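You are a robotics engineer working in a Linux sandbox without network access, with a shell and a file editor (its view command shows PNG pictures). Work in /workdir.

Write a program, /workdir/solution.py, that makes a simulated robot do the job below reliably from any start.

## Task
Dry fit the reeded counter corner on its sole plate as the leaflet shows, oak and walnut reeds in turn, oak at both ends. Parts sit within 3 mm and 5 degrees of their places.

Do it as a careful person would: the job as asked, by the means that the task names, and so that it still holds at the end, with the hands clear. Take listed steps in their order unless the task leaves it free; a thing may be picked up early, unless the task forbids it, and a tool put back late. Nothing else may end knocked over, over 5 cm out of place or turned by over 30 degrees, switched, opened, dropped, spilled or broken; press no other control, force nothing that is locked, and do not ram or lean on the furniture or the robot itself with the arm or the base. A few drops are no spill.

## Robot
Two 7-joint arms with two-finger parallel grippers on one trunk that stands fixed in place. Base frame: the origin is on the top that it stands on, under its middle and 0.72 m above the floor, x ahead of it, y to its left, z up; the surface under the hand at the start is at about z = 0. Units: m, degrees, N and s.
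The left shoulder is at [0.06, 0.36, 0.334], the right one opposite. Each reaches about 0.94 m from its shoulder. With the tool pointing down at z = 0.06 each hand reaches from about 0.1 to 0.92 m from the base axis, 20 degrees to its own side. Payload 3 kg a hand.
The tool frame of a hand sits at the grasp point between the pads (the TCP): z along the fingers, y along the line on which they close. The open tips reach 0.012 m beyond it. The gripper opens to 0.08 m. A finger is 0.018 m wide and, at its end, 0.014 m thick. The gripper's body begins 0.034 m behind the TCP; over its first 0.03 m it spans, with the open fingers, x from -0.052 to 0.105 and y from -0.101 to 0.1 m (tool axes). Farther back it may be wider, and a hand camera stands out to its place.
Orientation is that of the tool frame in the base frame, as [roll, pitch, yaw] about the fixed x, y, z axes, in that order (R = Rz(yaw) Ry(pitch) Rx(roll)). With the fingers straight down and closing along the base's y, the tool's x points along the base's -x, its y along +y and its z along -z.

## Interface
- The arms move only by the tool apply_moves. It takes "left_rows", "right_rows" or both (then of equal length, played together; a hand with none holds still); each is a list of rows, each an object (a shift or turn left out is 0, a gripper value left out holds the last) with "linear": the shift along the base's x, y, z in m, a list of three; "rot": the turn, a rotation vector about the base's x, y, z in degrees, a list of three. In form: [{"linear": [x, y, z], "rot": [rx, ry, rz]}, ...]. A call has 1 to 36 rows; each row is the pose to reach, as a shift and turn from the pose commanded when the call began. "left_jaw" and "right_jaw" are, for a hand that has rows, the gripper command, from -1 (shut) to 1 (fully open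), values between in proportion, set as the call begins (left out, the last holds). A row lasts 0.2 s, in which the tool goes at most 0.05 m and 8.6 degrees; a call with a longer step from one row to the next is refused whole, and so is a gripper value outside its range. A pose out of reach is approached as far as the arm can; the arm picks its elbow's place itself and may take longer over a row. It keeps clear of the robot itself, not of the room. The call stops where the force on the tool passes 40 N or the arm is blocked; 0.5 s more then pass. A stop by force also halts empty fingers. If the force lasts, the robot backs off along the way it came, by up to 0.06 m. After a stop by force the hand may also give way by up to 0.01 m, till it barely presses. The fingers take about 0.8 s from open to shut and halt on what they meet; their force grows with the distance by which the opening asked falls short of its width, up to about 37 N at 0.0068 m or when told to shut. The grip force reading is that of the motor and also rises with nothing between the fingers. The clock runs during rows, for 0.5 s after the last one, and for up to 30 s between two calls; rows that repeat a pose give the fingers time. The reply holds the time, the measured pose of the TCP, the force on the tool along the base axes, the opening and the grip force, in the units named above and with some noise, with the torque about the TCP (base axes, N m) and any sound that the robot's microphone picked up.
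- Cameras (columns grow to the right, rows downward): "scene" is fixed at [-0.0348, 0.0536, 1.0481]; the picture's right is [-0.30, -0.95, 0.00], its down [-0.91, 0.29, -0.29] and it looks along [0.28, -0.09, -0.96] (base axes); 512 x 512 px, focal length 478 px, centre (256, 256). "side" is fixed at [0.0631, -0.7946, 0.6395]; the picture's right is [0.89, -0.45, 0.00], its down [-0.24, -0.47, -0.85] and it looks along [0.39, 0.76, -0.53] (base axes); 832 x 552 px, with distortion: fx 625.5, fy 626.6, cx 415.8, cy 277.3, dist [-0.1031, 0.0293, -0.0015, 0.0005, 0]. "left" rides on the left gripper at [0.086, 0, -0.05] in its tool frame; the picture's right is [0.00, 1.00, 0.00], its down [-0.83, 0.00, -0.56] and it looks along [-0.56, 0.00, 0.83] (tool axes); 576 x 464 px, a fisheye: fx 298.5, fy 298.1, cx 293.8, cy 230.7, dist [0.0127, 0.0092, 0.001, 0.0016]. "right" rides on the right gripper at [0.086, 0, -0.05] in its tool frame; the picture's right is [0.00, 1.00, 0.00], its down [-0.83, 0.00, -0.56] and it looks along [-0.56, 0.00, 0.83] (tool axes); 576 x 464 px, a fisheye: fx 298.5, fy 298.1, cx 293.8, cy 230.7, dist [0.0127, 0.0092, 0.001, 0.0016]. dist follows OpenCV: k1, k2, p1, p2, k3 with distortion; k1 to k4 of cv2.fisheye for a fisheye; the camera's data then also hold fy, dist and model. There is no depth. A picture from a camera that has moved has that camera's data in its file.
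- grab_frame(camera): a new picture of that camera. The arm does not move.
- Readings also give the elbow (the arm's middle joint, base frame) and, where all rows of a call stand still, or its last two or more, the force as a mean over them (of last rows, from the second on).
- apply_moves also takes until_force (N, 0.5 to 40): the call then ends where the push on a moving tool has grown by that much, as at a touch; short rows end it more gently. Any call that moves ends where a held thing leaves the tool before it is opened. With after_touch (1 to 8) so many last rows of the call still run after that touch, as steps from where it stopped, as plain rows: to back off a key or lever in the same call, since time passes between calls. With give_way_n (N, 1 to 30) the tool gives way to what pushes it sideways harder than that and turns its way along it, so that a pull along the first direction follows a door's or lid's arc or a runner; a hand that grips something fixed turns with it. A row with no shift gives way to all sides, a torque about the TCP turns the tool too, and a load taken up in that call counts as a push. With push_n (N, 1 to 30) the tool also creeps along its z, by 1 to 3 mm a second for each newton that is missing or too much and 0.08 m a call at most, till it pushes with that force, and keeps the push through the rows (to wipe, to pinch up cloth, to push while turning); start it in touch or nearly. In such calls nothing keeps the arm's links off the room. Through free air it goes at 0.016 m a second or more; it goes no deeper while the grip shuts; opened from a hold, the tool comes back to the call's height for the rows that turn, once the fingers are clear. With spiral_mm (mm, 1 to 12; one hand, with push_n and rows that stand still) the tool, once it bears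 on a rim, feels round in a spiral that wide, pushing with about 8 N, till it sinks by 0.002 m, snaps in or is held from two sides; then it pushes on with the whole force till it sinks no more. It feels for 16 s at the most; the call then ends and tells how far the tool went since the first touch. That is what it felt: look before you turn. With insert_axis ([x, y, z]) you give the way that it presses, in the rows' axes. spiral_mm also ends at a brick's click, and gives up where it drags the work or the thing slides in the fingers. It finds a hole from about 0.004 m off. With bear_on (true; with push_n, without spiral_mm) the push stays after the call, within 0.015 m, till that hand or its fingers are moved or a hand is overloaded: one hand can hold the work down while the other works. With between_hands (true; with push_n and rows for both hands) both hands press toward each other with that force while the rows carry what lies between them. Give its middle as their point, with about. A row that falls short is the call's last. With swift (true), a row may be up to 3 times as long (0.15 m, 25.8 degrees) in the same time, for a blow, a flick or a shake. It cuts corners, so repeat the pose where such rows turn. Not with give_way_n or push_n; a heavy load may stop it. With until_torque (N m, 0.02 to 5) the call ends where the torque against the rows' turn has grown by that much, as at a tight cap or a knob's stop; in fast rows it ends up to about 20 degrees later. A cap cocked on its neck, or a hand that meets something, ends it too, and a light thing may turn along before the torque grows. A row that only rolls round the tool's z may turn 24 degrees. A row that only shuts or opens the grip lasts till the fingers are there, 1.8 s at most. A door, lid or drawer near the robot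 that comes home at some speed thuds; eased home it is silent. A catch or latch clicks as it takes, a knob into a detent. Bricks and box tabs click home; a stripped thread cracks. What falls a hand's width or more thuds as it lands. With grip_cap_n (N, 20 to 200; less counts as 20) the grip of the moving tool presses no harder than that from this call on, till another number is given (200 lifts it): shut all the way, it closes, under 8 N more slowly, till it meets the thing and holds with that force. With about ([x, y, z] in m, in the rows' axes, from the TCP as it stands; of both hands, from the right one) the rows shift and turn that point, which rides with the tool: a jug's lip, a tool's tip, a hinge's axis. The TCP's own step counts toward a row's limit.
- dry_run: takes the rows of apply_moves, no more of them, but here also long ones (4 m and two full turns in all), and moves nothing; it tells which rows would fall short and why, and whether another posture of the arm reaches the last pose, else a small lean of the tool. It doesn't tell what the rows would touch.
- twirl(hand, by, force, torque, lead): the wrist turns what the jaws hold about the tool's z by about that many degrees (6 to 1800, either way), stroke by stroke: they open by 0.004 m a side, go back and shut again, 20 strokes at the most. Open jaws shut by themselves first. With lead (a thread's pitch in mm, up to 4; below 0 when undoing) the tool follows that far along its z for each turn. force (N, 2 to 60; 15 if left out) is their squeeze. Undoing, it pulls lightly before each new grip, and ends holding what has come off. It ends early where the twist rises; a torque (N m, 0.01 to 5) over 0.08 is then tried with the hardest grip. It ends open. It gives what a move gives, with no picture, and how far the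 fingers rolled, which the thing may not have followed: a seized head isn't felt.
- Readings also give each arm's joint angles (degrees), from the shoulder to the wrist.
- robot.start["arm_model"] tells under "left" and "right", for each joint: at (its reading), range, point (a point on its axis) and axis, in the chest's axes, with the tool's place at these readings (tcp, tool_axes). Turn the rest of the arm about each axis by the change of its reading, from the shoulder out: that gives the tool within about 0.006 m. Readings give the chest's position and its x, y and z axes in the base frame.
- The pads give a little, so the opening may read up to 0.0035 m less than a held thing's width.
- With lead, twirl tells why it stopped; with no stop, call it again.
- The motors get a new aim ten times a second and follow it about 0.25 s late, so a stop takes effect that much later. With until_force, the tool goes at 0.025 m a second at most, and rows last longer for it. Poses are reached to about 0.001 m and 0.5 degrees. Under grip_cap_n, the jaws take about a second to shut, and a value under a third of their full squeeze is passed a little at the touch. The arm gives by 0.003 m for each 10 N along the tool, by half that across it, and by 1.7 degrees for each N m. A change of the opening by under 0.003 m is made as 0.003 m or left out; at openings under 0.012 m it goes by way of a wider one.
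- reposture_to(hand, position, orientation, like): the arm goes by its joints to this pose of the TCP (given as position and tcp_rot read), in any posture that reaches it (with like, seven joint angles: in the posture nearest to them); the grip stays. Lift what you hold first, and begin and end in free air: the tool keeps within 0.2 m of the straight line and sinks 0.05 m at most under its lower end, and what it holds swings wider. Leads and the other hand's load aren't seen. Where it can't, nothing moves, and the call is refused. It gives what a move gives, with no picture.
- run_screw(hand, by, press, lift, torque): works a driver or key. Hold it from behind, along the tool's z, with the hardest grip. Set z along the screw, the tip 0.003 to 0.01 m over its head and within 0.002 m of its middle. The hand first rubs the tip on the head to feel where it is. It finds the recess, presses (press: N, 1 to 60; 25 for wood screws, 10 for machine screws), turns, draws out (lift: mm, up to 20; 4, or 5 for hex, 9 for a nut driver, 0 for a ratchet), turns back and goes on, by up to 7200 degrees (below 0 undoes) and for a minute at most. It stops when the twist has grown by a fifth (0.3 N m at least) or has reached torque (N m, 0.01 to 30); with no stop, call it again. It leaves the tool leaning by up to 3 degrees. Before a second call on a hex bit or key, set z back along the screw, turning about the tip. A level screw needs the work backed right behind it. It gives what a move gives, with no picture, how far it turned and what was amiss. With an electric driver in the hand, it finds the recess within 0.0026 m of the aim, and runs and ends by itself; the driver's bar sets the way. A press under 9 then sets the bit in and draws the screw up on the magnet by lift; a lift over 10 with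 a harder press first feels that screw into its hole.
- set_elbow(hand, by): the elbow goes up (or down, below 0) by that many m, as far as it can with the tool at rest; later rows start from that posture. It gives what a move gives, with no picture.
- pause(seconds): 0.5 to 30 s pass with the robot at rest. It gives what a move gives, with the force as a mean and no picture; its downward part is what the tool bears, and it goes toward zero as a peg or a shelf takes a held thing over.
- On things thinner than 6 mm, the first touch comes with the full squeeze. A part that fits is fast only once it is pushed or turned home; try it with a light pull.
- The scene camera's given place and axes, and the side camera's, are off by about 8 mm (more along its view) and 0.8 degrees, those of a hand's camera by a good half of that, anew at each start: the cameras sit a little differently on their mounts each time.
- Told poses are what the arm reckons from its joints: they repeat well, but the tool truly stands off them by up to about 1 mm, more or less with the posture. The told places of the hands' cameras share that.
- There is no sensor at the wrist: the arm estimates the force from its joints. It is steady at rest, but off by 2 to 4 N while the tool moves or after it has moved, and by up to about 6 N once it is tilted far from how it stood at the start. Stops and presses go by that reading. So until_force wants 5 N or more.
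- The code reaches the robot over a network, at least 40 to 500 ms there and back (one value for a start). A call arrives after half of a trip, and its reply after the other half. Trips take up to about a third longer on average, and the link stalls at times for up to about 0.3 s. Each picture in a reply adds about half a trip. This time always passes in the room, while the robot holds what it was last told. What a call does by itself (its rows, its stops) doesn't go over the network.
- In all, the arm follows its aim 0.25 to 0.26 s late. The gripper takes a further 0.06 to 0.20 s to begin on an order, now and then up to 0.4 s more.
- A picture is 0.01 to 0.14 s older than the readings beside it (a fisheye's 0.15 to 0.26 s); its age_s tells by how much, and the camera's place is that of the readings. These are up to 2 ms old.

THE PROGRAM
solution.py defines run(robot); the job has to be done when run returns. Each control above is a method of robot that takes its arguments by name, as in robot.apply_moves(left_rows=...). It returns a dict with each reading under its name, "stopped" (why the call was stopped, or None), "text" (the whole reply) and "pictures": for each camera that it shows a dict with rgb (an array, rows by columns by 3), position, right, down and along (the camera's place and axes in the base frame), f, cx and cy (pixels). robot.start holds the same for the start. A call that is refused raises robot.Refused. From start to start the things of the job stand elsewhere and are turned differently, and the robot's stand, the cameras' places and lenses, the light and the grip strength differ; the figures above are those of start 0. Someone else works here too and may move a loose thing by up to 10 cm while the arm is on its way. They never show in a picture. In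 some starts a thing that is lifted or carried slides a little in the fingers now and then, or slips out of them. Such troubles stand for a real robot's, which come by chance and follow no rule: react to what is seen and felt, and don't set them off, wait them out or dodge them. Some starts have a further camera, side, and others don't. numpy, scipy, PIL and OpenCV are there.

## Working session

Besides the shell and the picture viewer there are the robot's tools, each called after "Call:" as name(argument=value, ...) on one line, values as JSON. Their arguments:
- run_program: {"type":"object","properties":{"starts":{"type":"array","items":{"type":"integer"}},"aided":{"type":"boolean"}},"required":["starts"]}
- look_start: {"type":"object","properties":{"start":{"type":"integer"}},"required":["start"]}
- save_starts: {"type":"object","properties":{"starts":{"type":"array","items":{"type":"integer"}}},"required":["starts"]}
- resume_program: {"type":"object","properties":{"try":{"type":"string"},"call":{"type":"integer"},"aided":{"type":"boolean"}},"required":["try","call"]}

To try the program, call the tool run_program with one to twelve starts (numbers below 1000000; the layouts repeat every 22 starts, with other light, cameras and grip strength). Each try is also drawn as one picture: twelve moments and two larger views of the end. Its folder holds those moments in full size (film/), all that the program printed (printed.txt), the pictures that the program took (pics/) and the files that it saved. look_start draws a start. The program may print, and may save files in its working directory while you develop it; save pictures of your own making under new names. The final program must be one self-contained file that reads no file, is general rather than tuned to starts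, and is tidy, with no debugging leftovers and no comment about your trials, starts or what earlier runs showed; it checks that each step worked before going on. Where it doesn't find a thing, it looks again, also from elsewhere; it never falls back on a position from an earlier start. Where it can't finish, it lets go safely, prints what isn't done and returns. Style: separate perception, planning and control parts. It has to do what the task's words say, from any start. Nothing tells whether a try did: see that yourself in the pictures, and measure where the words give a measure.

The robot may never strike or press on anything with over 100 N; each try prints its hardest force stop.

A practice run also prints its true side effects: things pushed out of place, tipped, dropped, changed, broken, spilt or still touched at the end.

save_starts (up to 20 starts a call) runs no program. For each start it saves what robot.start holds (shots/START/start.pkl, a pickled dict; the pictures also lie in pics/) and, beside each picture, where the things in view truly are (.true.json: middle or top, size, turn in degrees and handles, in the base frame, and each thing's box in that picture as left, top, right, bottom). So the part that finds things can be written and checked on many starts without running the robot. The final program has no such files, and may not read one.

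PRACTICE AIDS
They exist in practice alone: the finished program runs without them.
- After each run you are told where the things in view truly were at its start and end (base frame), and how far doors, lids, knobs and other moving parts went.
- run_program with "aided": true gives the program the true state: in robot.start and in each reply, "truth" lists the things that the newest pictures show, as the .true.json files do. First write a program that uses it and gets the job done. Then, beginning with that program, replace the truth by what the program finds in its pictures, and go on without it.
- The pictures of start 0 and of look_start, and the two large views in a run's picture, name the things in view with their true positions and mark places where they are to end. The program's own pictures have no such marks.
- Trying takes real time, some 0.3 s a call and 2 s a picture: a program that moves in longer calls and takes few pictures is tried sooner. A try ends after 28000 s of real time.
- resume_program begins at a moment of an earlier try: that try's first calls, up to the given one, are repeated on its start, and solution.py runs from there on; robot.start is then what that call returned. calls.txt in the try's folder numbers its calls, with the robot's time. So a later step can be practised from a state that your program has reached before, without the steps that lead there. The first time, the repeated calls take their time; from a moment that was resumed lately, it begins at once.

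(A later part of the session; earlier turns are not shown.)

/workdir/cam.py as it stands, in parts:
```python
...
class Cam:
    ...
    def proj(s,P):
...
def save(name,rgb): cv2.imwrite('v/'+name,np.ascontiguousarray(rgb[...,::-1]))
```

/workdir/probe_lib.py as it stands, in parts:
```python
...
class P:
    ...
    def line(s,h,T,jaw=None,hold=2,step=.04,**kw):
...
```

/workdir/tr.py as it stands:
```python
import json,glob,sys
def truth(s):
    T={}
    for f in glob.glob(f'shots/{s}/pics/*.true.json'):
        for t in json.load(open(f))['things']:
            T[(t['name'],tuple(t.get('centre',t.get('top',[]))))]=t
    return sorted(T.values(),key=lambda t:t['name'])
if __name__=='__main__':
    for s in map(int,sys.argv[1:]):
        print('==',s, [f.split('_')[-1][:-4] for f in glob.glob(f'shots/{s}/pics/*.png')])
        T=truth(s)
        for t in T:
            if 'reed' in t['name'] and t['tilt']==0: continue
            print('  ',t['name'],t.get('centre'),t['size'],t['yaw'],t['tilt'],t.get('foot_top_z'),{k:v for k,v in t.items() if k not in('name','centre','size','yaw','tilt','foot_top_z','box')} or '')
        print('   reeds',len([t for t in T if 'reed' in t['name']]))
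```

```bash
cd /workdir; cut -c1-230 runs/006_start21/printed.txt | head -50; python3 -c "
from cam import *
import pickle
o=pickle.load(open('runs/006_start21/out.pkl','rb'))
print([(i,e['tag']) for i,e in enumerate(o)])
ims=[e['pic']['rgb'][::-1,::-1] for e in o if e['tag'] in('hand','fingers')]
save('a.png',np.vstack([np.hstack(ims[:3]),np.hstack(ims[3:6])]))
ims=[cv2.resize(np.ascontiguousarray(e['pic']['rgb'][::-1,::-1][160:380,170:390]),None,fx=2,fy=2,interpolation=cv2.INTER_CUBIC) for e in o if e['tag'] in('stud',)]
save('b.png',np.vstack([np.hstack(ims[:4]),np.hstack(ims[4:8])]))
"
```

```text
line right [ 0.55 -0.15  0.38] None err [-0.4  0.1  0.2] dq [ -2. -30.  -0.  27.   3.   3.  -3.] 0.0799 0.0 [-1.5, -2.0, 0.0] real 1.7
goto right [ 0.3  -0.65  0.35] None err [-0.5  0.2 -0.3] dq [ 1. -0. -1.  0. -1.  0.  1.] span 63.0 real 2.6 sim 2.8
line right [ 0.3  -0.65  0.35] None err [-0.4  0.1 -0.1] dq [ 0.  0.  0. -0. -0.  0.  0.] 0.0799 0.0 [-0.9, 0.8, 1.8] real 1.9
goto left [0.3  0.65 0.35] None err [-0.1  0.2  0.2] dq [ 1. -0. -1. -0. -0.  0.  1.] span 45.0 real 2.5 sim 2.3
[0.068, 0.579, 0.015] left hand would fall short: row 1 (row 1: joint 4 at its end (1 is at the shoulder); short by 0.138 m and 15.0 degrees; another posture of the arm reaches the last pose)
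[0.068, 0.579, 0.015] left hand would fall short: row 1 (row 1: joint 4 at its end (1 is at the shoulder); short by 0.138 m and 15.0 degrees; another posture of the arm reaches the last pose)
[0.1, 0.62, 0.015] every row is in reach
[0.131, 0.18, 0.015] left hand would fall short: row 1 (row 1: joint 2, 4 at its end (1 is at the shoulder); short by 0.4 m and 30.0 degrees; no clear posture reaches the last pose from here; it does with the tool turned by [11.0,
[0.243, 0.316, 0.015] left hand would fall short: row 1 (row 1: joint 2, 4 at its end (1 is at the shoulder); short by 0.245 m and 23.0 degrees; no clear posture reaches the last pose from here; it does with the tool turned by [-2
[0.3, 0.36, 0.015] left hand would fall short: row 1 (row 1: joint 4 at its end (1 is at the shoulder); short by 0.143 m and 15.0 degrees; another posture of the arm reaches the last pose)
[0.1, 0.0, 0.015] left hand would fall short: row 1 (row 1: the arm would meet the robot's body; short by 0.551 m and 33.0 degrees; no clear posture reaches the last pose from here; it does with the tool turned by [-21.0, 21.0, 0.
[0.05, 0.0, 0.1] left hand would fall short: row 1 (row 1: the arm would meet the robot's body; short by 0.535 m and 33.0 degrees; no clear posture reaches the last pose from here)
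goto left [0.45 0.3  0.3 ] None err [ 0.2  0.2 -0.5] dq [ 0.  0.  0. -0. -0.  0.  0.] span 55.0 real 2.9 sim 5.9
goto left [0.446 0.277 0.229] None err [ 0.4 -0.2 -0.6] dq [ 2.  0. -2. -0. -1.  0.  0.] span 56.0 real 3.3 sim 2.3
goto left [0.441 0.27  0.229] None err [0.3 0.  0.2] dq [-1. -0.  1. -0.  1. -0. -1.] span 60.0 real 3.0 sim 2.9
goto left [0.485 0.27  0.302] None err [ 0.2 -0.1  0. ] dq [-3.  0.  3. -0.  0.  0. -0.] span 35.0 real 2.1 sim 2.3
goto left [0.45  0.261 0.257] None err [ 0.  -0.1  0.2] dq [ 1. -0. -1. -0. -0.  0.  0.] span 75.0 real 3.0 sim 3.3
goto left [0.433 0.24  0.225] None err [-0.2  0.1 -0.2] dq [ 1.  0. -1. -0. -0.  0.  0.] span 155.0 real 4.4 sim 5.3
goto left [0.407 0.035 0.183] None err [ 0.2 -0.2 -0.5] dq [ 7.  0. -7. -0.  0. -0.  0.] span 172.0 real 4.4 sim 5.6
goto left [0.385 0.012 0.169] None err [ 0.3  0.5 -0.4] dq [-3.  0.  3.  0. -0. -0.  0.] span 88.0 real 3.4 sim 3.5
goto left [ 0.384 -0.01   0.189] None err [-0.2 -0.1  0.3] dq [-19.  -0.  19.  -0.  -1.   0.   1.] span 55.0 real 1.9 sim 2.9
goto left [ 0.391 -0.026  0.189] None err [0.3 0.3 0.2] dq [-3. -0.  3. -0. -1.  0.  0.] span 42.0 real 2.5 sim 2.6
goto left [0.423 0.006 0.189] None err [-0.4  0.4 -0.2] dq [ 1. -0. -2.  0.  1. -0. -1.] span 209.0 real 6.1 sim 6.4
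goto left [0.604 0.444 0.333] None err [-0.  0. -0.] dq [ 5.  0. -6. -0.  1.  0. -1.] span 115.0 real 3.6 sim 4.2
goto left [0.565 0.355 0.311] None err [-0.  -0.3  0.4] dq [ 0.  0. -0. -0. -0. -0. -0.] span 61.0 real 2.1 sim 2.9
goto left [0.575 0.124 0.375] None err [-0.2 -1.   0.3] dq [-1.  0.  1. -0. -0.  0.  0.] span 65.0 real 2.0 sim 3.1
goto left [0.3  0.65 0.35] None err [-0.1  0.3 -0.1] dq [ 1.  0. -1. -0. -1.  0.  0.] span 64.0 real 2.7 sim 3.4
goto right [ 0.45 -0.2   0.3 ] None err [-0.2  0.6 -0.1] dq [-1.  0.  1. -0.  0.  0.  0.] span 64.0 real 2.5 sim 2.8
goto right [0.335 0.05  0.178] None err [-0.4 -0.1  0. ] dq [-3.  0.  3. -0. -1. -0.  1.] span 32.0 real 1.6 sim 2.1
goto right [0.288 0.058 0.187] None err [-0.1  0.4  0. ] dq [-0. -0.  0.  0.  0. -0.  0.] span 25.0 real 1.4 sim 2.1
goto right [0.28  0.093 0.163] None err [ 0.4 -0.4 -0.1] dq [-4.  0.  4.  0. -1.  0.  1.] span 31.0 real 1.5 sim 2.3
goto right [0.28  0.007 0.241] None err [ 0.1 -0.6  0.1] dq [ 0. -0. -0.  0. -0. -0. -0.] span 29.0 real 1.5 sim 2.3
goto right [0.263 0.067 0.195] None err [-0.1  0.6  0.2] dq [-12.  -0.  12.  -0.  -1.   0.   1.] span 26.0 real 1.6 sim 2.1
goto right [0.255 0.05  0.195] None err [-0.6 -0.2  0.1] dq [ 0. -0. -0.  0.  0. -0. -0.] span 38.0 real 1.5 sim 2.4
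goto right [0.254 0.05  0.205] None err [-0.4 -0.1  0. ] dq [-11.  -0.  11.  -0.   1.   0.  -1.] span 157.0 real 4.5 sim 5.2
goto right [0.299 0.031 0.185] None err [0.3 0.4 0. ] dq [ 0. -0. -0. -0. -0. -0.  0.] span 25.0 real 1.9 sim 2.1
goto right [0.28  0.009 0.183] None err [ 0.1 -0.1  0.4] dq [ 1. -0. -1.  0.  0. -0.  0.] span 34.0 real 1.7 sim 2.4
refused [0.159 0.02  0.183] [ -1. -47.  86. 147.  36.  57.  98.] it found no way there; nothing moved
goto right [ 0.165 -0.027  0.169] None err [-0.2 -0.4 -0.1] dq [-2. -0.  3.  0.  2. -0. -1.] span 91.0 real 2.8 sim 3.9
goto right [ 0.195 -0.034  0.189] None err [ 0.1  0.  -0. ] dq [-0.  0.  0. -0.  0.  0. -0.] span 120.0 real 3.2 sim 4.3
goto right [ 0.421 -0.199  0.226] None err [ 0.4 -0.8 -0.5] dq [-0. -0. -0.  0.  0. -0. -0.] span 46.0 real 1.8 sim 2.9
goto right [ 0.421 -0.2    0.226] None err [-0.1 -0.3 -0.4] dq [-3. -0.  3. -0.  1.  0. -1.] span 49.0 real 1.8 sim 2.6
goto right [ 0.421 -0.201  0.226] None err [-0.4  0.2  0.1] dq [-1. -0.  1.  0.  1. -0. -0.] span 53.0 real 1.9 sim 2.7
goto right [ 0.604 -0.394  0.333] None err [-0.1 -0.5  0.1] dq [ 6. -0. -6. -0.  1.  0. -1.] span 57.0 real 2.5 sim 2.9
goto right [ 0.565 -0.305  0.311] None err [0.1 0.2 0.1] dq [ 5.  0. -5. -0. -1.  0.  1.] span 61.0 real 2.3 sim 3.0
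goto right [ 0.575 -0.024  0.375] None err [-0.3  0.  -0.8] dq [-1.  0.  2. -0. -1.  0.  0.] span 63.0 real 2.0 sim 2.9
goto right [ 0.42 -0.15  0.28] None err [-0.2 -0.2  0.1] dq [-2. -0.  2.  0.  1. -0. -1.] span 48.0 real 1.8 sim 2.9
goto left [0.42 0.3  0.25] None err [-0.2  0.  -0.2] dq [-0. -0.  0.  0.  0. -0. -0.] span 54.0 real 2.3 sim 2.5
goto left [0.42 0.09 0.23] None err [ 0.2  0.4 -0.1] dq [ 1.  0. -1.  0. -0. -0.  0.] span 85.0 real 2.8 sim 3.1
goto right [ 0.42 -0.15  0.28] None err [-0.2  0.2  0. ] dq [ 1. -0. -1.  0. -1. -0.  0.] span 89.0 real 2.8 sim 3.6
[(0, ''), (1, 'reeds'), (2, 'reeds'), (3, 'reeds'), (4, 'reeds'), (5, 'reeds'), (6, 'stud'), (7, 'stud'), (8, 'stud'), (9, 'stud'), (10, 'stud'), (11, 'box'), (12, 'box'), (13, 'leaf'), (14, 'plate'), (15, 'plate'), (16, 'plate'), (17, 'plate'), (18, 'plate'), (19, 'plate'), (20, 'plate'), (21, 'plate'), (22, 'plate'), (23, 'stud'), (24, 'stud'), (25, 'holder'), (26, 'holder'), (27, 'holder'), (28, 'box'), (29, 'box'), (30, 'leaf'), (31, 'hand'), (32, 'hand'), (33, 'fingers'), (34, 'hand'), (35, 'fingers'), (36, 'hand'), (37, 'fingers')]Traceback (most recent call last):
  File "<string>", line 9, in <module>
    save('b.png',np.vstack([np.hstack(ims[:4]),np.hstack(ims[4:8])]))
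                 ~~~~~~~~~^^^^^^^^^^^^^^^^^^^^^^^^^^^^^^^^^^^^^^^^^^
    return _nx.concatenate(arrs, 0, dtype=dtype, casting=casting)
           ~~~~~~~~~~~~~~~^^^^^^^^^^^^^^^^^^^^^^^^^^^^^^^^^^^^^^^
ValueError: all the input array dimensions except for the concatenation axis must match exactly, but along dimension 1, the array at index 0 has size 1760 and the array at index 1 has size 1320
```

View /workdir/v/a.png

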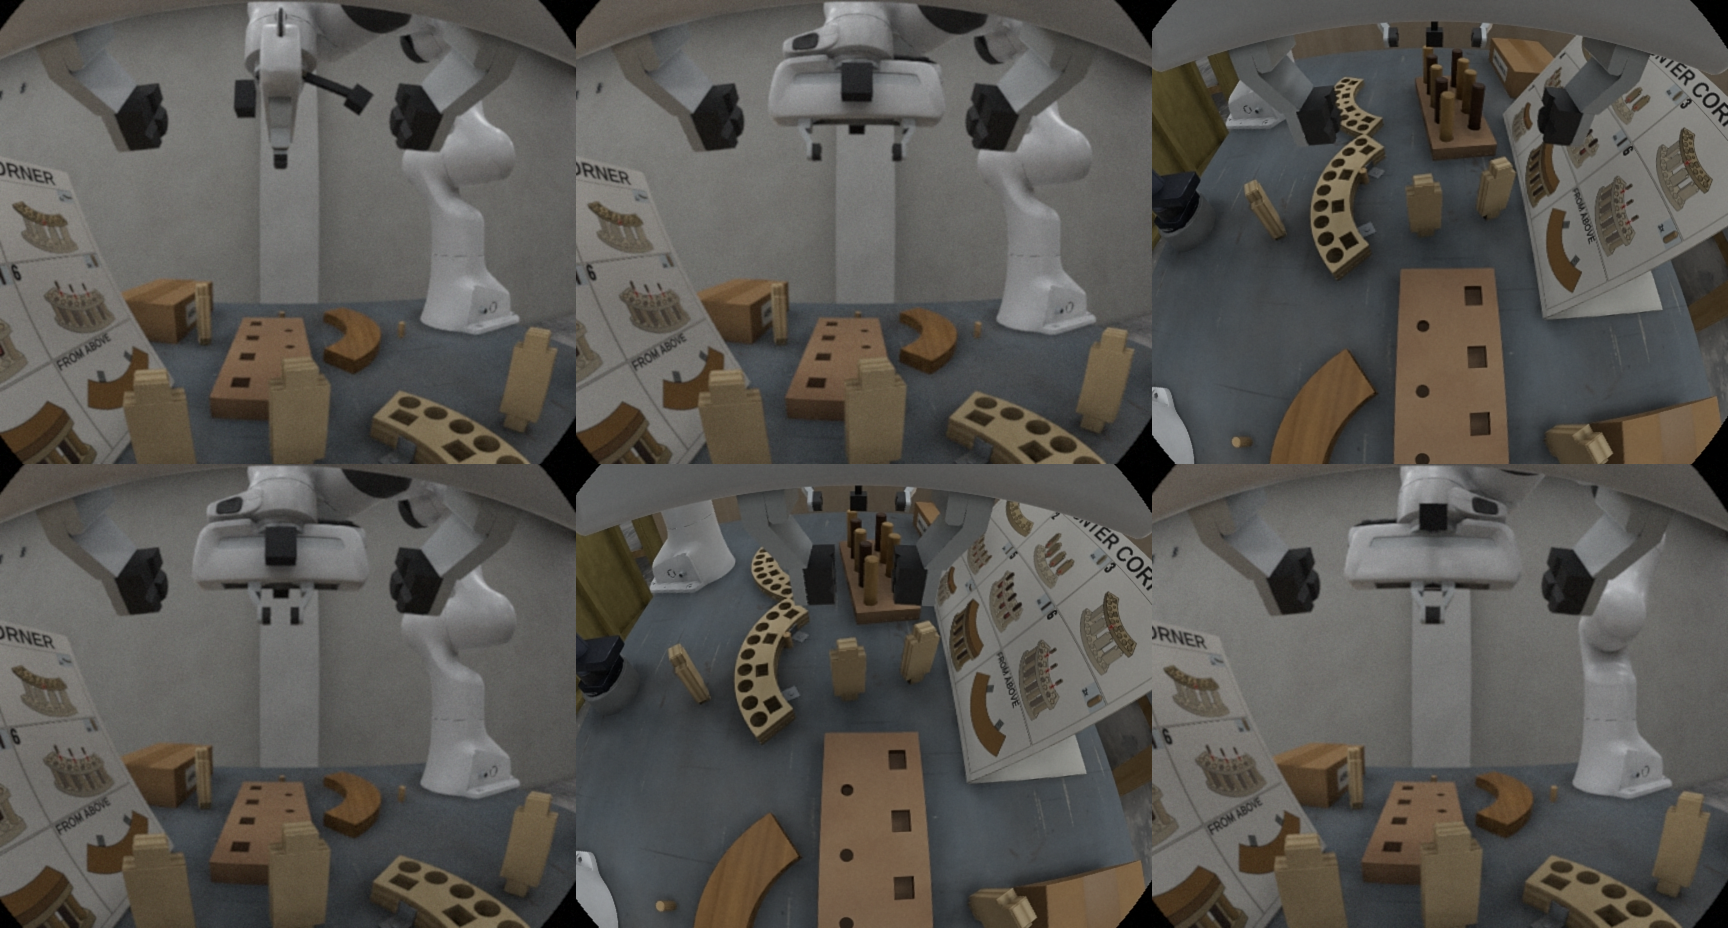

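View /workdir/v/b.png

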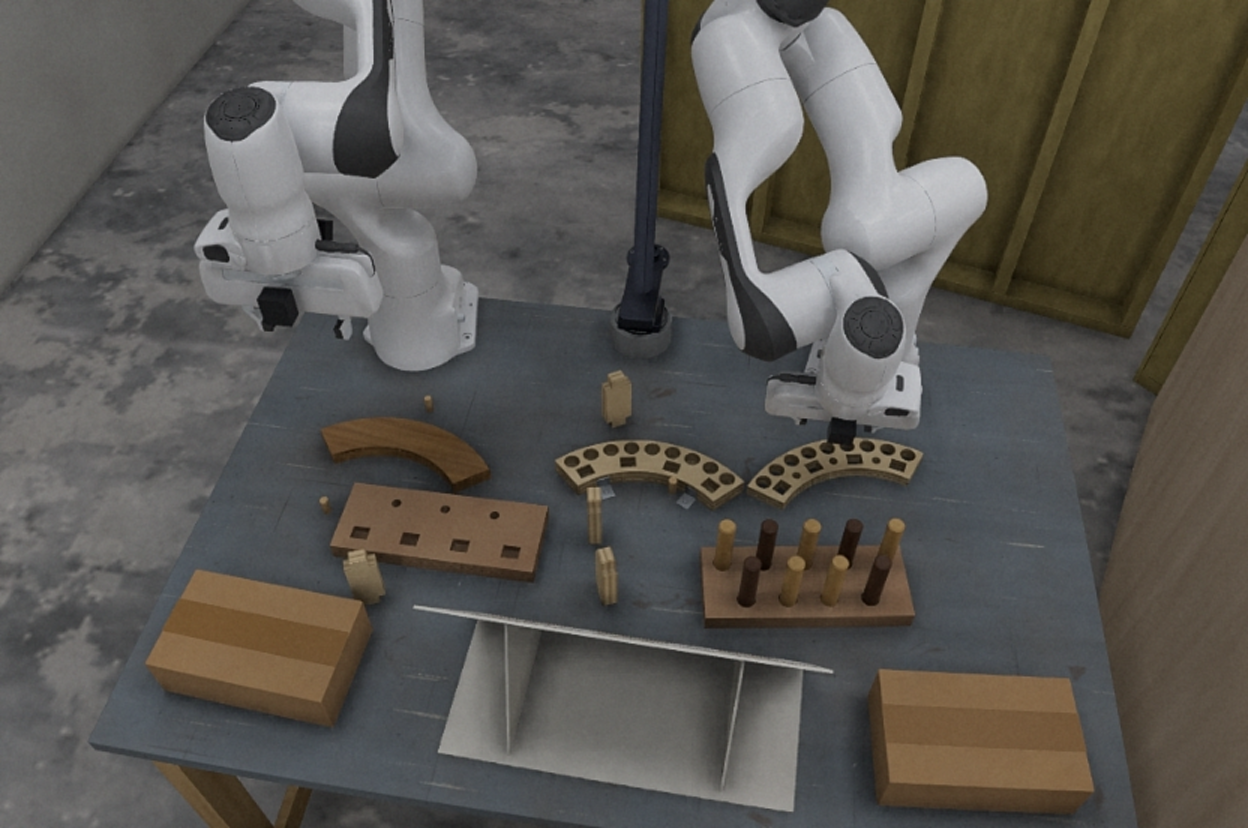

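```bash
cd /workdir
cat > plane.py <<'E'
from cam import *
DL=np.r_[np.array([-.82,3.2,4.76])*1e-3,np.radians([-.11,-.02,-.41])]
def planeview(c,O,U,V,u0,u1,v0,v1,res,grid=10,gain=1.6):
    us=np.arange(u0,u1,res); vs=np.arange(v0,v1,res)
    P=np.array(O)+us[None,:,None]*np.array(U)*1e-3+vs[:,None,None]*np.array(V)*1e-3
    uv=c.proj(P).astype(np.float32); im=cv2.remap(c.img,uv[...,0],uv[...,1],cv2.INTER_CUBIC)
    im=np.clip(im*gain,0,255).astype(np.uint8); ov=im.copy()
    for u in range(int(np.ceil(u0/grid))*grid,int(u1),grid):
        x=int((u-u0)/res); cv2.line(ov,(x,0),(x,im.shape[0]),(0,255,255),1)
        if (u//grid)%2==0: cv2.putText(im,str(u),(x+1,10),0,.35,(255,0,0)); cv2.putText(ov,str(u),(x+1,10),0,.35,(255,0,0))
    for v in range(int(np.ceil(v0/grid))*grid,int(v1),grid):
        y=int((v-v0)/res); cv2.line(ov,(0,y),(im.shape[1],y),(0,255,255),1)
        if (v//grid)%2==0: cv2.putText(im,str(v),(0,y-1),0,.35,(255,0,0)); cv2.putText(ov,str(v),(0,y-1),0,.35,(255,0,0))
    return cv2.addWeighted(im,.75,ov,.25,0)
E
python3 -c "
from plane import *
import pickle
o=pickle.load(open('runs/006_start21/out.pkl','rb'))
a=planeview(Cam(o[31]['pic'],DL),[.42,-.15,.28],[-1,0,0],[0,0,-1],-70,120,-150,25,.3)
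b=planeview(Cam(o[32]['pic'],DL),[.42,-.15,.28],[-1,0,0],[0,0,-1],-120,120,-150,25,.3)
save('a.png',np.hstack([a,b]))
ims=[]
for i,c,yaw in[(6,[.407,-.01,0],-170),(10,[.407,-.01,0],-170),(8,[.407,-.01,0],-170),(31,[.407,-.01,0],-170),(31,[.499,.02,0],24)]:
    cam=Cam(o[i]['pic'],DL); U=np.array([np.cos(np.radians(yaw)),np.sin(np.radians(yaw)),0]); n=np.cross(U,[0,0,1]); n*=np.sign(n@(cam.p-c))
    if i==8: U,n=n,U*np.sign(U@(cam.p-c))*20/9
    ims.append(planeview(cam,c+n*.009,U,[0,0,-1],-28,28,-112,8,.18))
save('b.png',np.hstack(ims))
"
```

```text
(no output)
```

View /workdir/v/a.png

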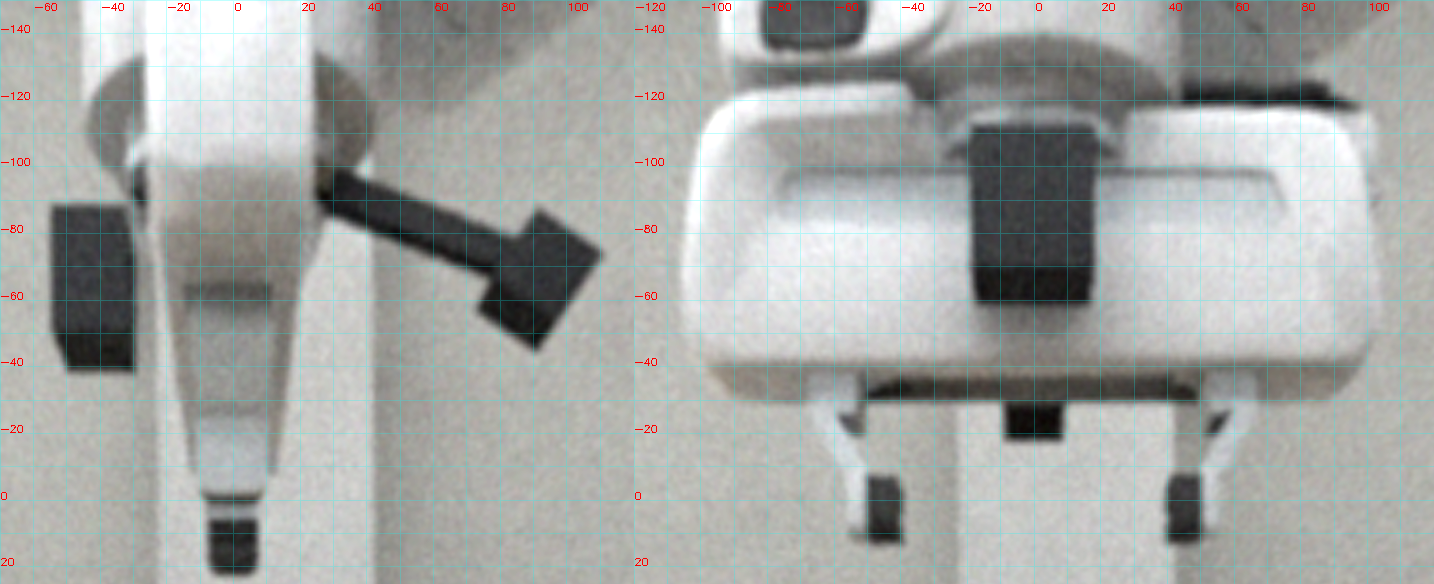

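View /workdir/v/b.png

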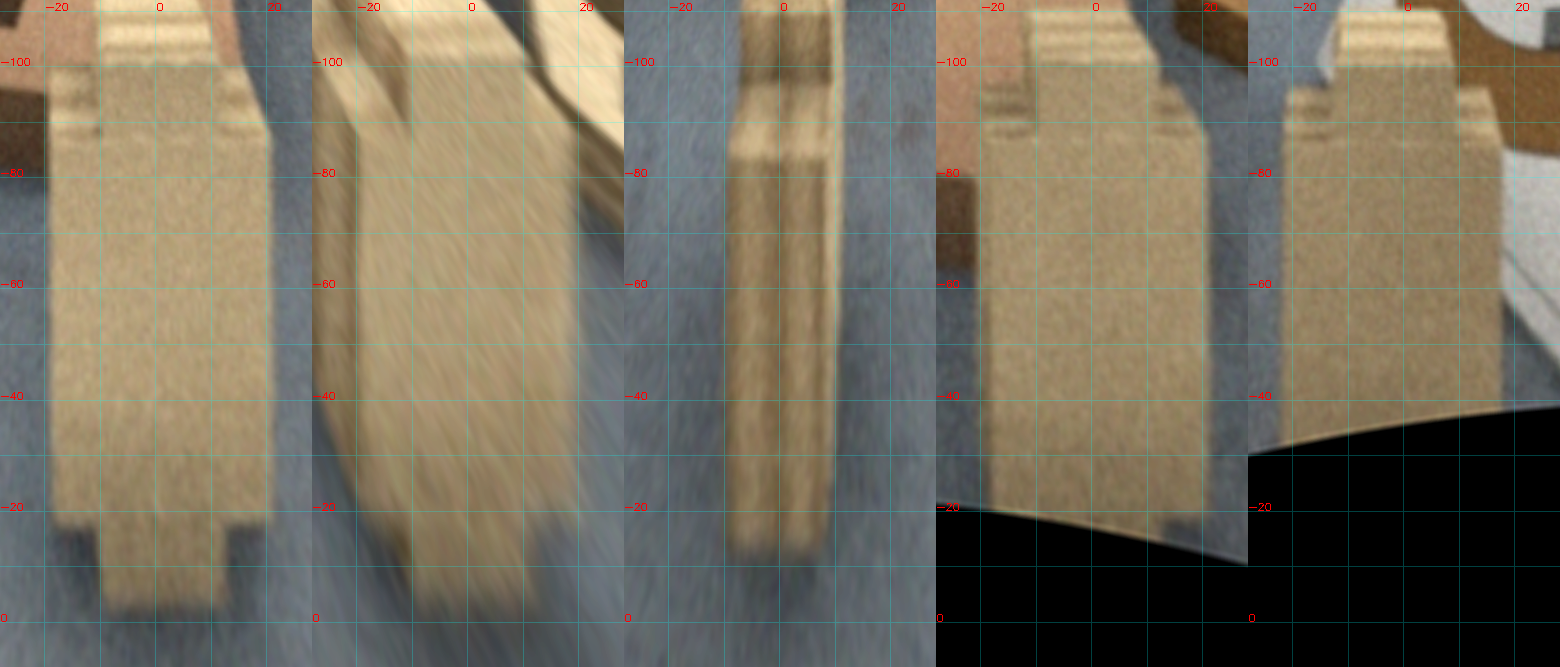

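```bash
cd /workdir
cat > col.py <<'E'
from cam import *
import pickle
from tr import truth
def feat(img):
    f=np.log(cv2.GaussianBlur(img.astype(np.float32),(0,0),.8)+4)
    return np.stack([f[...,0]-f[...,1],f[...,1]-f[...,2],f.mean(2)],-1)
if __name__=='__main__':
  rows=[]
  for s in range(22):
    st=pickle.load(open(f'shots/{s}/start.pkl','rb'))
    for n in('scene','left','right'):
        c=Cam(st['pictures'][n]); F=feat(c.img)
        g=np.stack(np.meshgrid(np.arange(.15,.55,.005),np.arange(-.5,.5,.005),0),-1).reshape(-1,3); uv=c.proj(g).round().astype(int)
        H,W=F.shape[:2]; ok=(uv[:,0]>=0)&(uv[:,0]<W)&(uv[:,1]>=0)&(uv[:,1]<(H if n=='scene' else 300)); v=F[uv[ok,1],uv[ok,0]]
        w=v[:,0]+v[:,1]; t=np.median(v[w<np.percentile(w,50)],0)
        if s<8: print(s,n,t.round(2),end=' | ')
        if s in(1,2,7,11) and n!='right':
            D=F-t; im=np.stack([128+D[...,0]*250,128+D[...,1]*250,128+0*D[...,2]],-1).clip(0,255).astype(np.uint8)
            rows.append(np.hstack([cv2.resize(x,(480,420)) for x in(im[...,0],im[...,1])]))
  cv2.imwrite('v/a.png',np.vstack([np.hstack(rows[i:i+2]) for i in(0,2,4)]))
E
python3 col.py
```

```text
0 scene [-0.03 -0.03  4.61] | 0 left [-0.03 -0.03  4.58] | 0 right [-0.04 -0.01  4.52] | 1 scene [-0.06 -0.02  3.94] | 1 left [-0.09 -0.04  4.29] | 1 right [-0.03 -0.01  4.43] | 2 scene [-0.03  0.07  4.45] | 2 left [-0.05 -0.03  4.23] | 2 right [-0.05 -0.01  4.35] | 3 scene [-0.03 -0.02  4.45] | 3 left [-0.06 -0.03  4.36] | 3 right [-0.07 -0.04  4.45] | 4 scene [-0.07 -0.03  4.35] | 4 left [-0.04 -0.02  4.52] | 4 right [-0.07 -0.05  4.49] | 5 scene [-0.06 -0.05  4.58] | 5 left [-0.02  0.    4.45] | 5 right [-0.05 -0.03  4.57] | 6 scene [-0.11 -0.05  4.44] | 6 left [-0.06 -0.03  4.29] | 6 right [-0.06 -0.01  4.43] | 7 scene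 [-0.06 -0.01  4.43] | 7 left [-0.07 -0.03  4.49] | 7 right [-0.05 -0.02  4.43] | 
```

View /workdir/v/a.png

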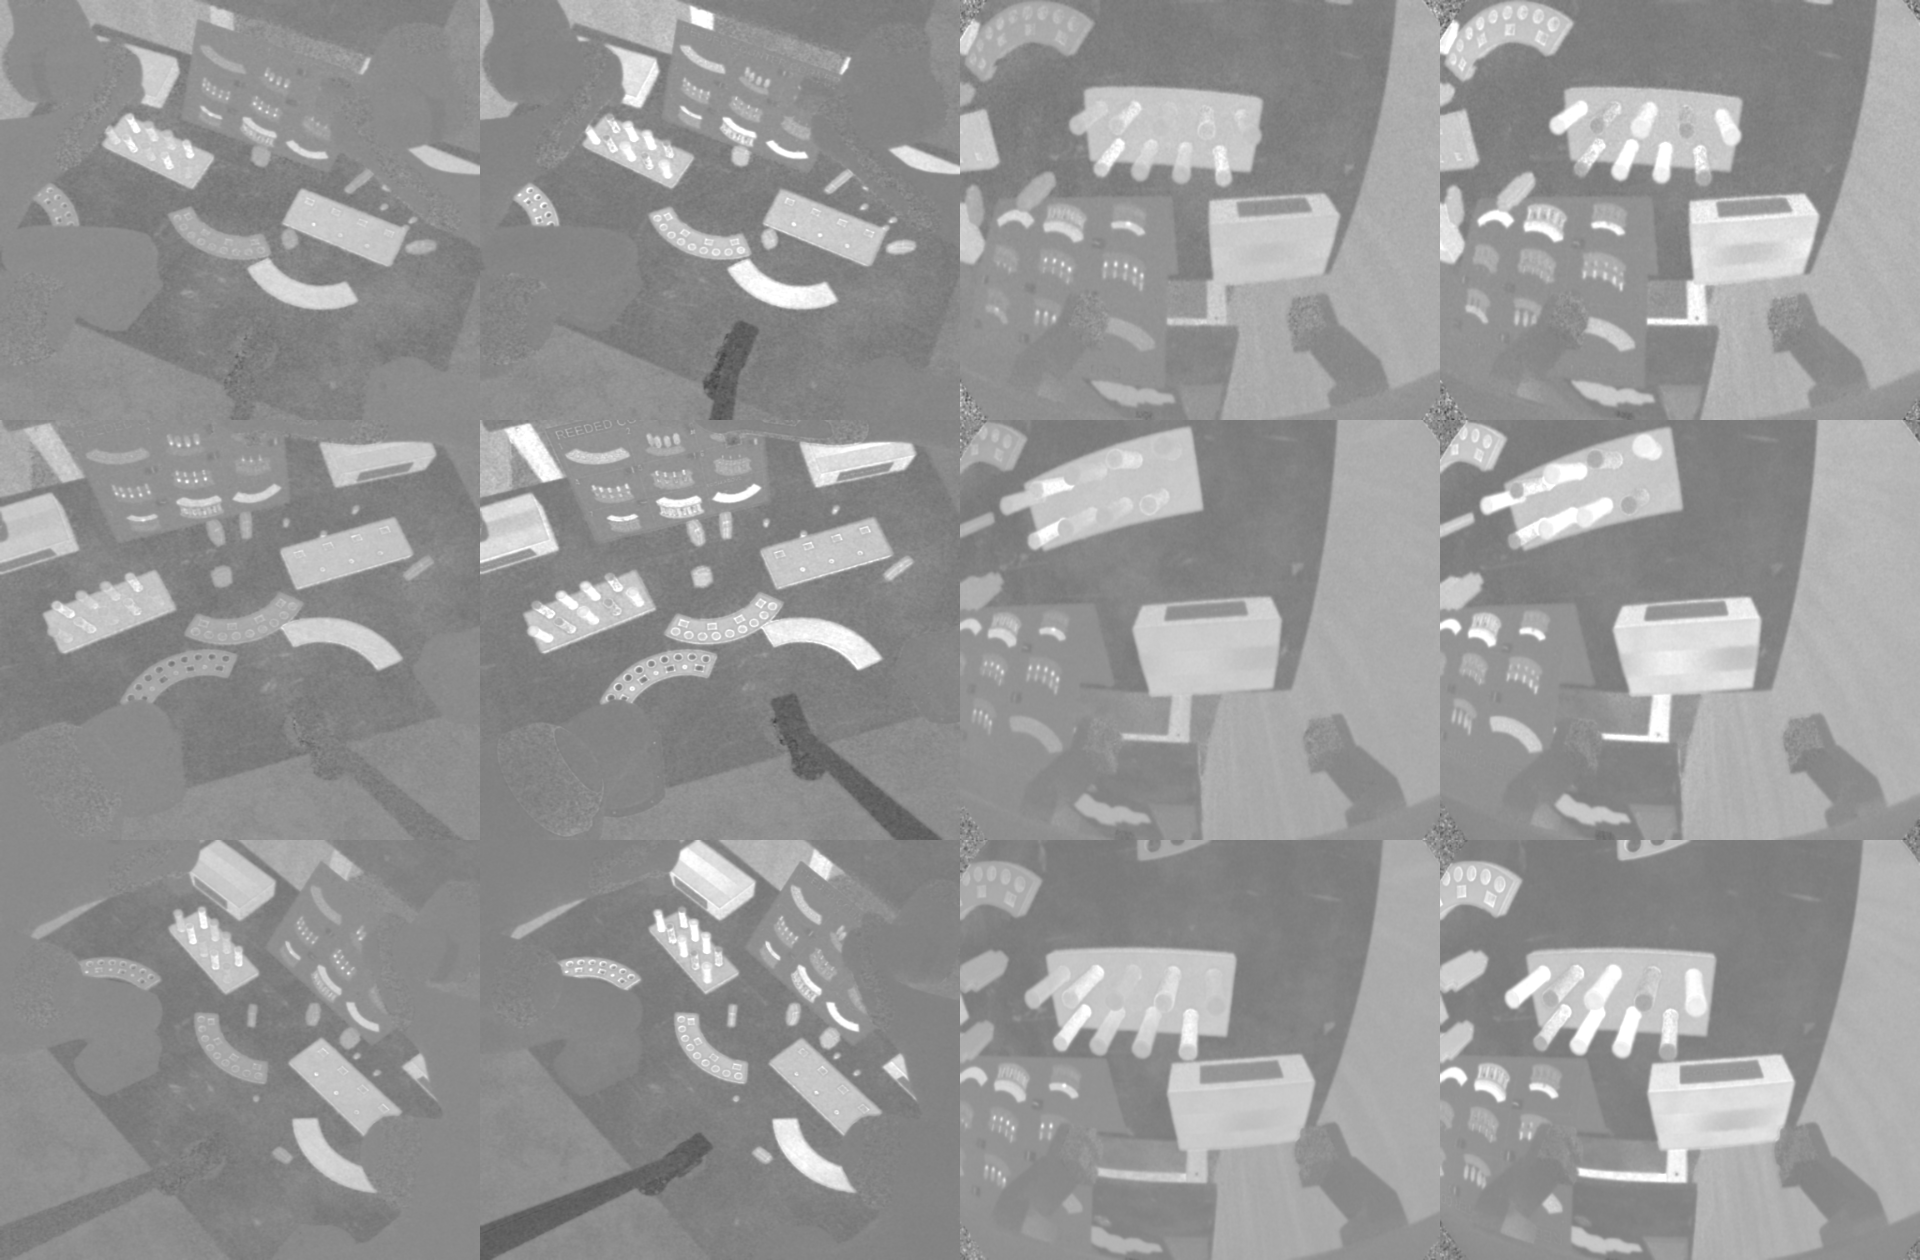

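```bash
cd /workdir; python3 -c "
from plane import *
import pickle
ims=[]
for s,n in[(17,'scene'),(10,'side'),(6,'left'),(7,'scene'),(13,'side'),(15,'scene')]:
    st=pickle.load(open(f'shots/{s}/start.pkl','rb'))
    ims.append(planeview(Cam(st['pictures'][n]),[0,0,0],[0,-1,0],[-1,0,0],-1200,1200,-1100,300,3.0,grid=100,gain=1.3))
save('a.png',np.vstack([np.hstack(ims[:2]),np.hstack(ims[2:4]),np.hstack(ims[4:])]))
for s in range(22):
    st=pickle.load(open(f'shots/{s}/start.pkl','rb')); print(s,st['left_position'],st['right_position'],st['pictures']['scene']['position'].round(2))
"
```

```text
0 [0.4204, 0.3083, 0.3483] [0.5207, -0.1686, 0.2734] [-0.03  0.05  1.05]
1 [0.3855, 0.4979, 0.3423] [0.5182, 0.0119, 0.3368] [0.06 0.06 1.13]
2 [0.4725, 0.4776, 0.3353] [0.618, -0.0316, 0.3213] [0.05 0.14 1.08]
3 [0.4823, 0.3589, 0.3128] [0.6464, -0.0434, 0.3457] [0.01 0.12 1.06]
4 [0.4538, 0.4952, 0.3269] [0.5228, 0.03, 0.3242] [0.13 0.13 1.08]
5 [0.665, 0.1652, 0.2959] [0.5063, -0.1945, 0.324] [ 0.17 -0.15  1.1 ]
6 [0.6416, 0.1982, 0.3245] [0.6352, -0.2552, 0.296] [ 0.11 -0.1   1.14]
7 [0.3645, 0.5642, 0.296] [0.612, 0.0532, 0.2545] [ 0.05 -0.07  1.13]
8 [0.5022, 0.4465, 0.2615] [0.5535, 0.0647, 0.2994] [0.17 0.14 1.11]
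9 [0.549, 0.3823, 0.2465] [0.6575, -0.1655, 0.3217] [-0.02 -0.    1.15]
10 [0.5576, 0.0455, 0.2732] [0.4237, -0.3665, 0.3472] [ 0.32 -0.31  1.5 ]
11 [0.4929, 0.2666, 0.337] [0.6356, -0.1796, 0.2712] [ 0.11 -0.01  1.1 ]
12 [0.4231, 0.3664, 0.3409] [0.633, -0.0484, 0.3055] [-0.04  0.09  1.11]
13 [0.4546, 0.4944, 0.3286] [0.5371, 0.0415, 0.3332] [ 0.04 -0.08  1.13]
14 [0.571, 0.2092, 0.3261] [0.5071, -0.3245, 0.2869] [-0.14  0.11  1.4 ]
15 [0.3717, 0.5593, 0.2761] [0.5332, 0.0498, 0.2752] [-0.   -0.06  1.13]
16 [0.4584, 0.4913, 0.307] [0.6054, 0.0644, 0.2959] [-0.03  0.01  1.1 ]
17 [0.5563, 0.0645, 0.2469] [0.5119, -0.355, 0.2656] [-0.   -0.02  1.1 ]
18 [0.4846, 0.3786, 0.3341] [0.504, -0.1039, 0.2529] [ 0.08 -0.09  1.47]
19 [0.5157, 0.2174, 0.2466] [0.6134, -0.2865, 0.2748] [-0.09 -0.06  1.48]
20 [0.5568, 0.0607, 0.3014] [0.4052, -0.4023, 0.3484] [ 0.43 -0.21  1.17]
21 [0.4972, 0.3878, 0.3233] [0.6793, -0.078, 0.2855] [0.13 0.04 1.1 ]
```

View /workdir/v/a.png

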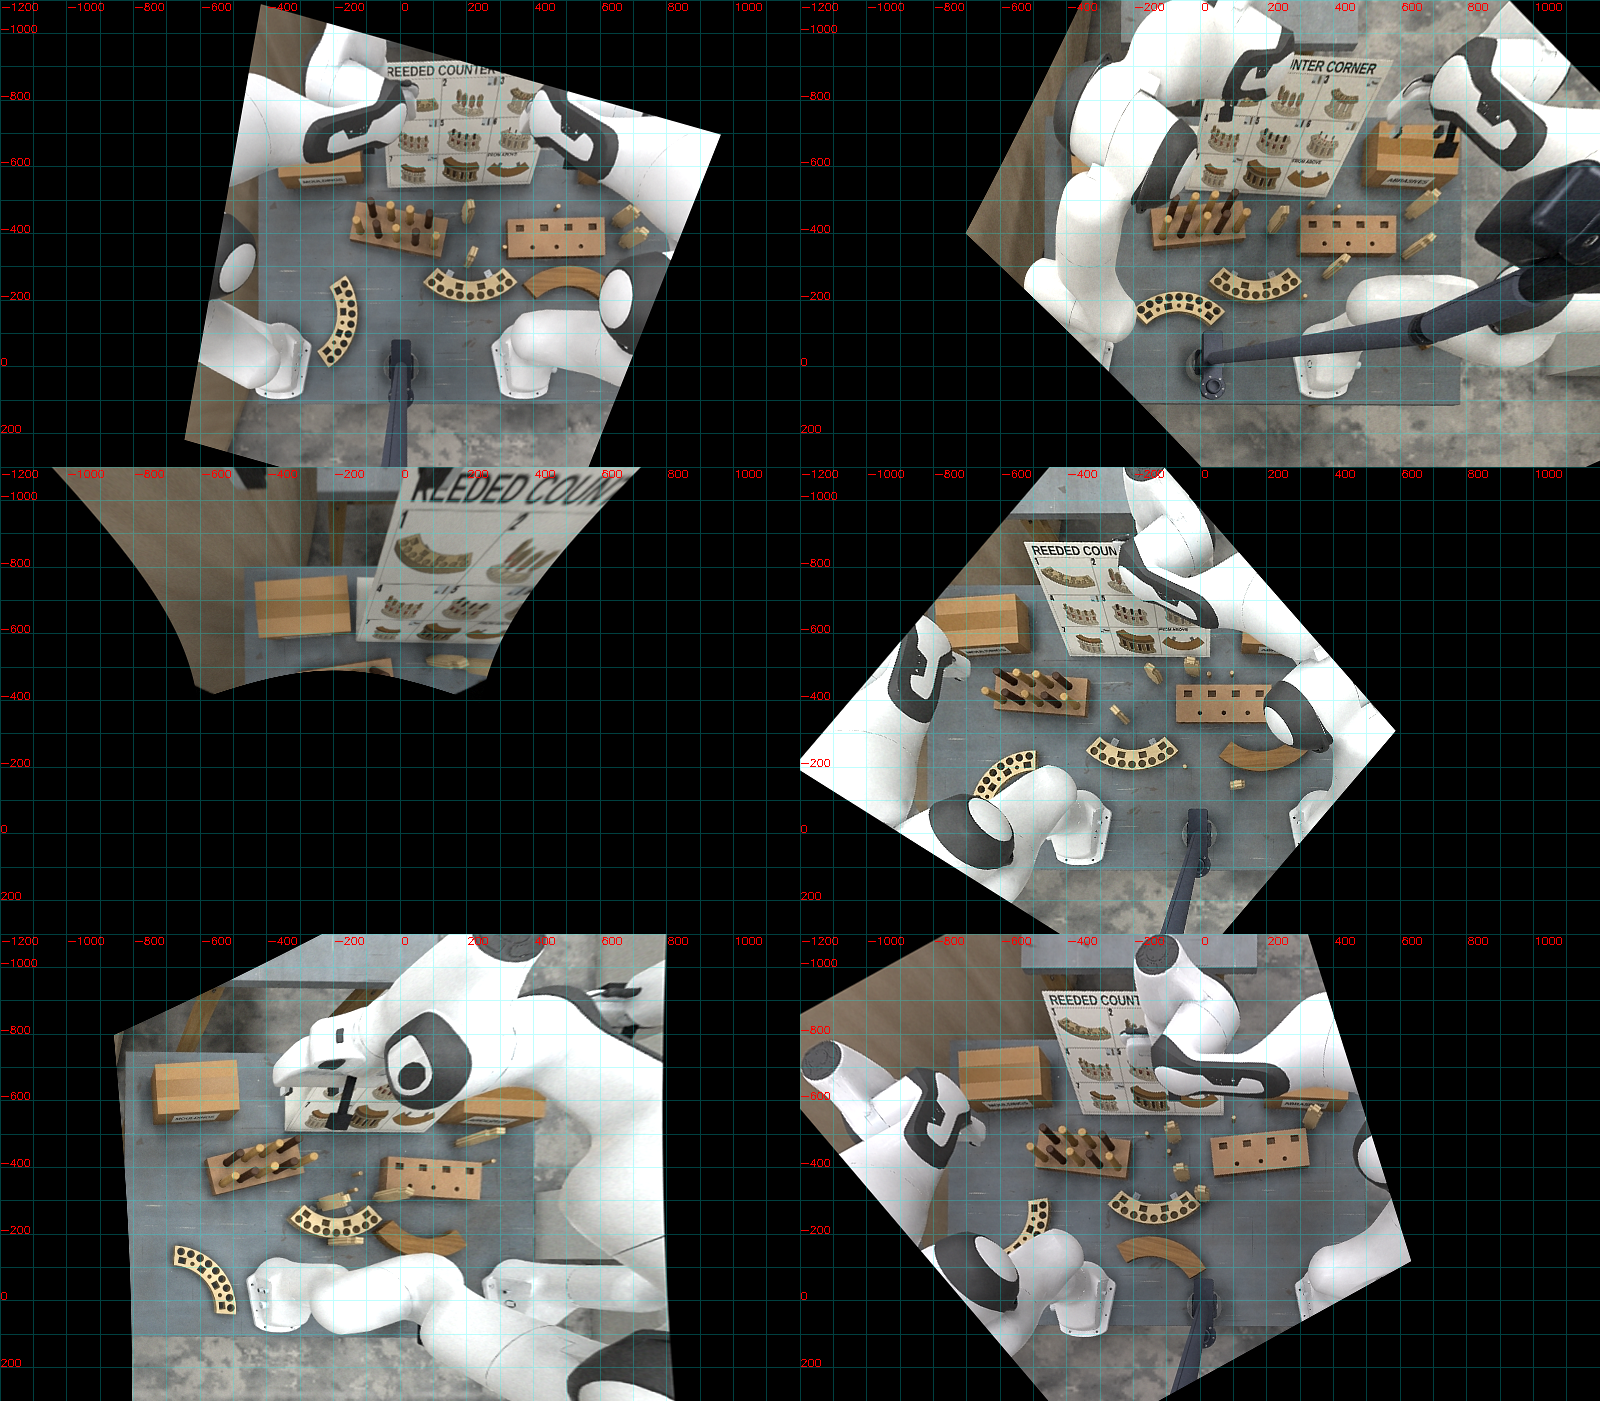

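```bash
cd /workdir
python3 -c "
from plane import *
import pickle
o=pickle.load(open('runs/006_start21/out.pkl','rb'))
def tv(i,z,x0,x1,y0,y1,res,d=DL): return planeview(Cam(o[i]['pic'],d),[0,0,z],[0,-1,0],[-1,0,0],-y1,-y0,-x1,-x0,res,grid=20)
a=np.hstack([tv(i,.03,360,550,110,430,.6) for i in(2,4,1)])
b=np.hstack([tv(i,.03,340,530,-380,-60,.6,None) for i in(25,26,27)])
c=np.hstack([tv(i,.08,550,740,300,620,.6) for i in(11,12,3)])
save('a.png',np.vstack([a,b,c]))
a=planeview(Cam(o[31]['pic'],DL),[0,-.16,0],[-1,0,0],[0,0,-1],-800,-500,-340,20,.7,grid=20)
b=planeview(Cam(o[33]['pic']),[0,0,0],[1,0,0],[0,0,-1],-200,150,-340,20,.7,grid=20)
c=planeview(Cam(o[13]['pic'],DL),[.58,0,0],[0,-1,0],[-np.sin(.45),0,-np.cos(.45)],-320,220,-340,20,.7,grid=20,gain=1.2)
save('b.png',np.hstack([a,b,c]))
"
```

```text
(no output)
```

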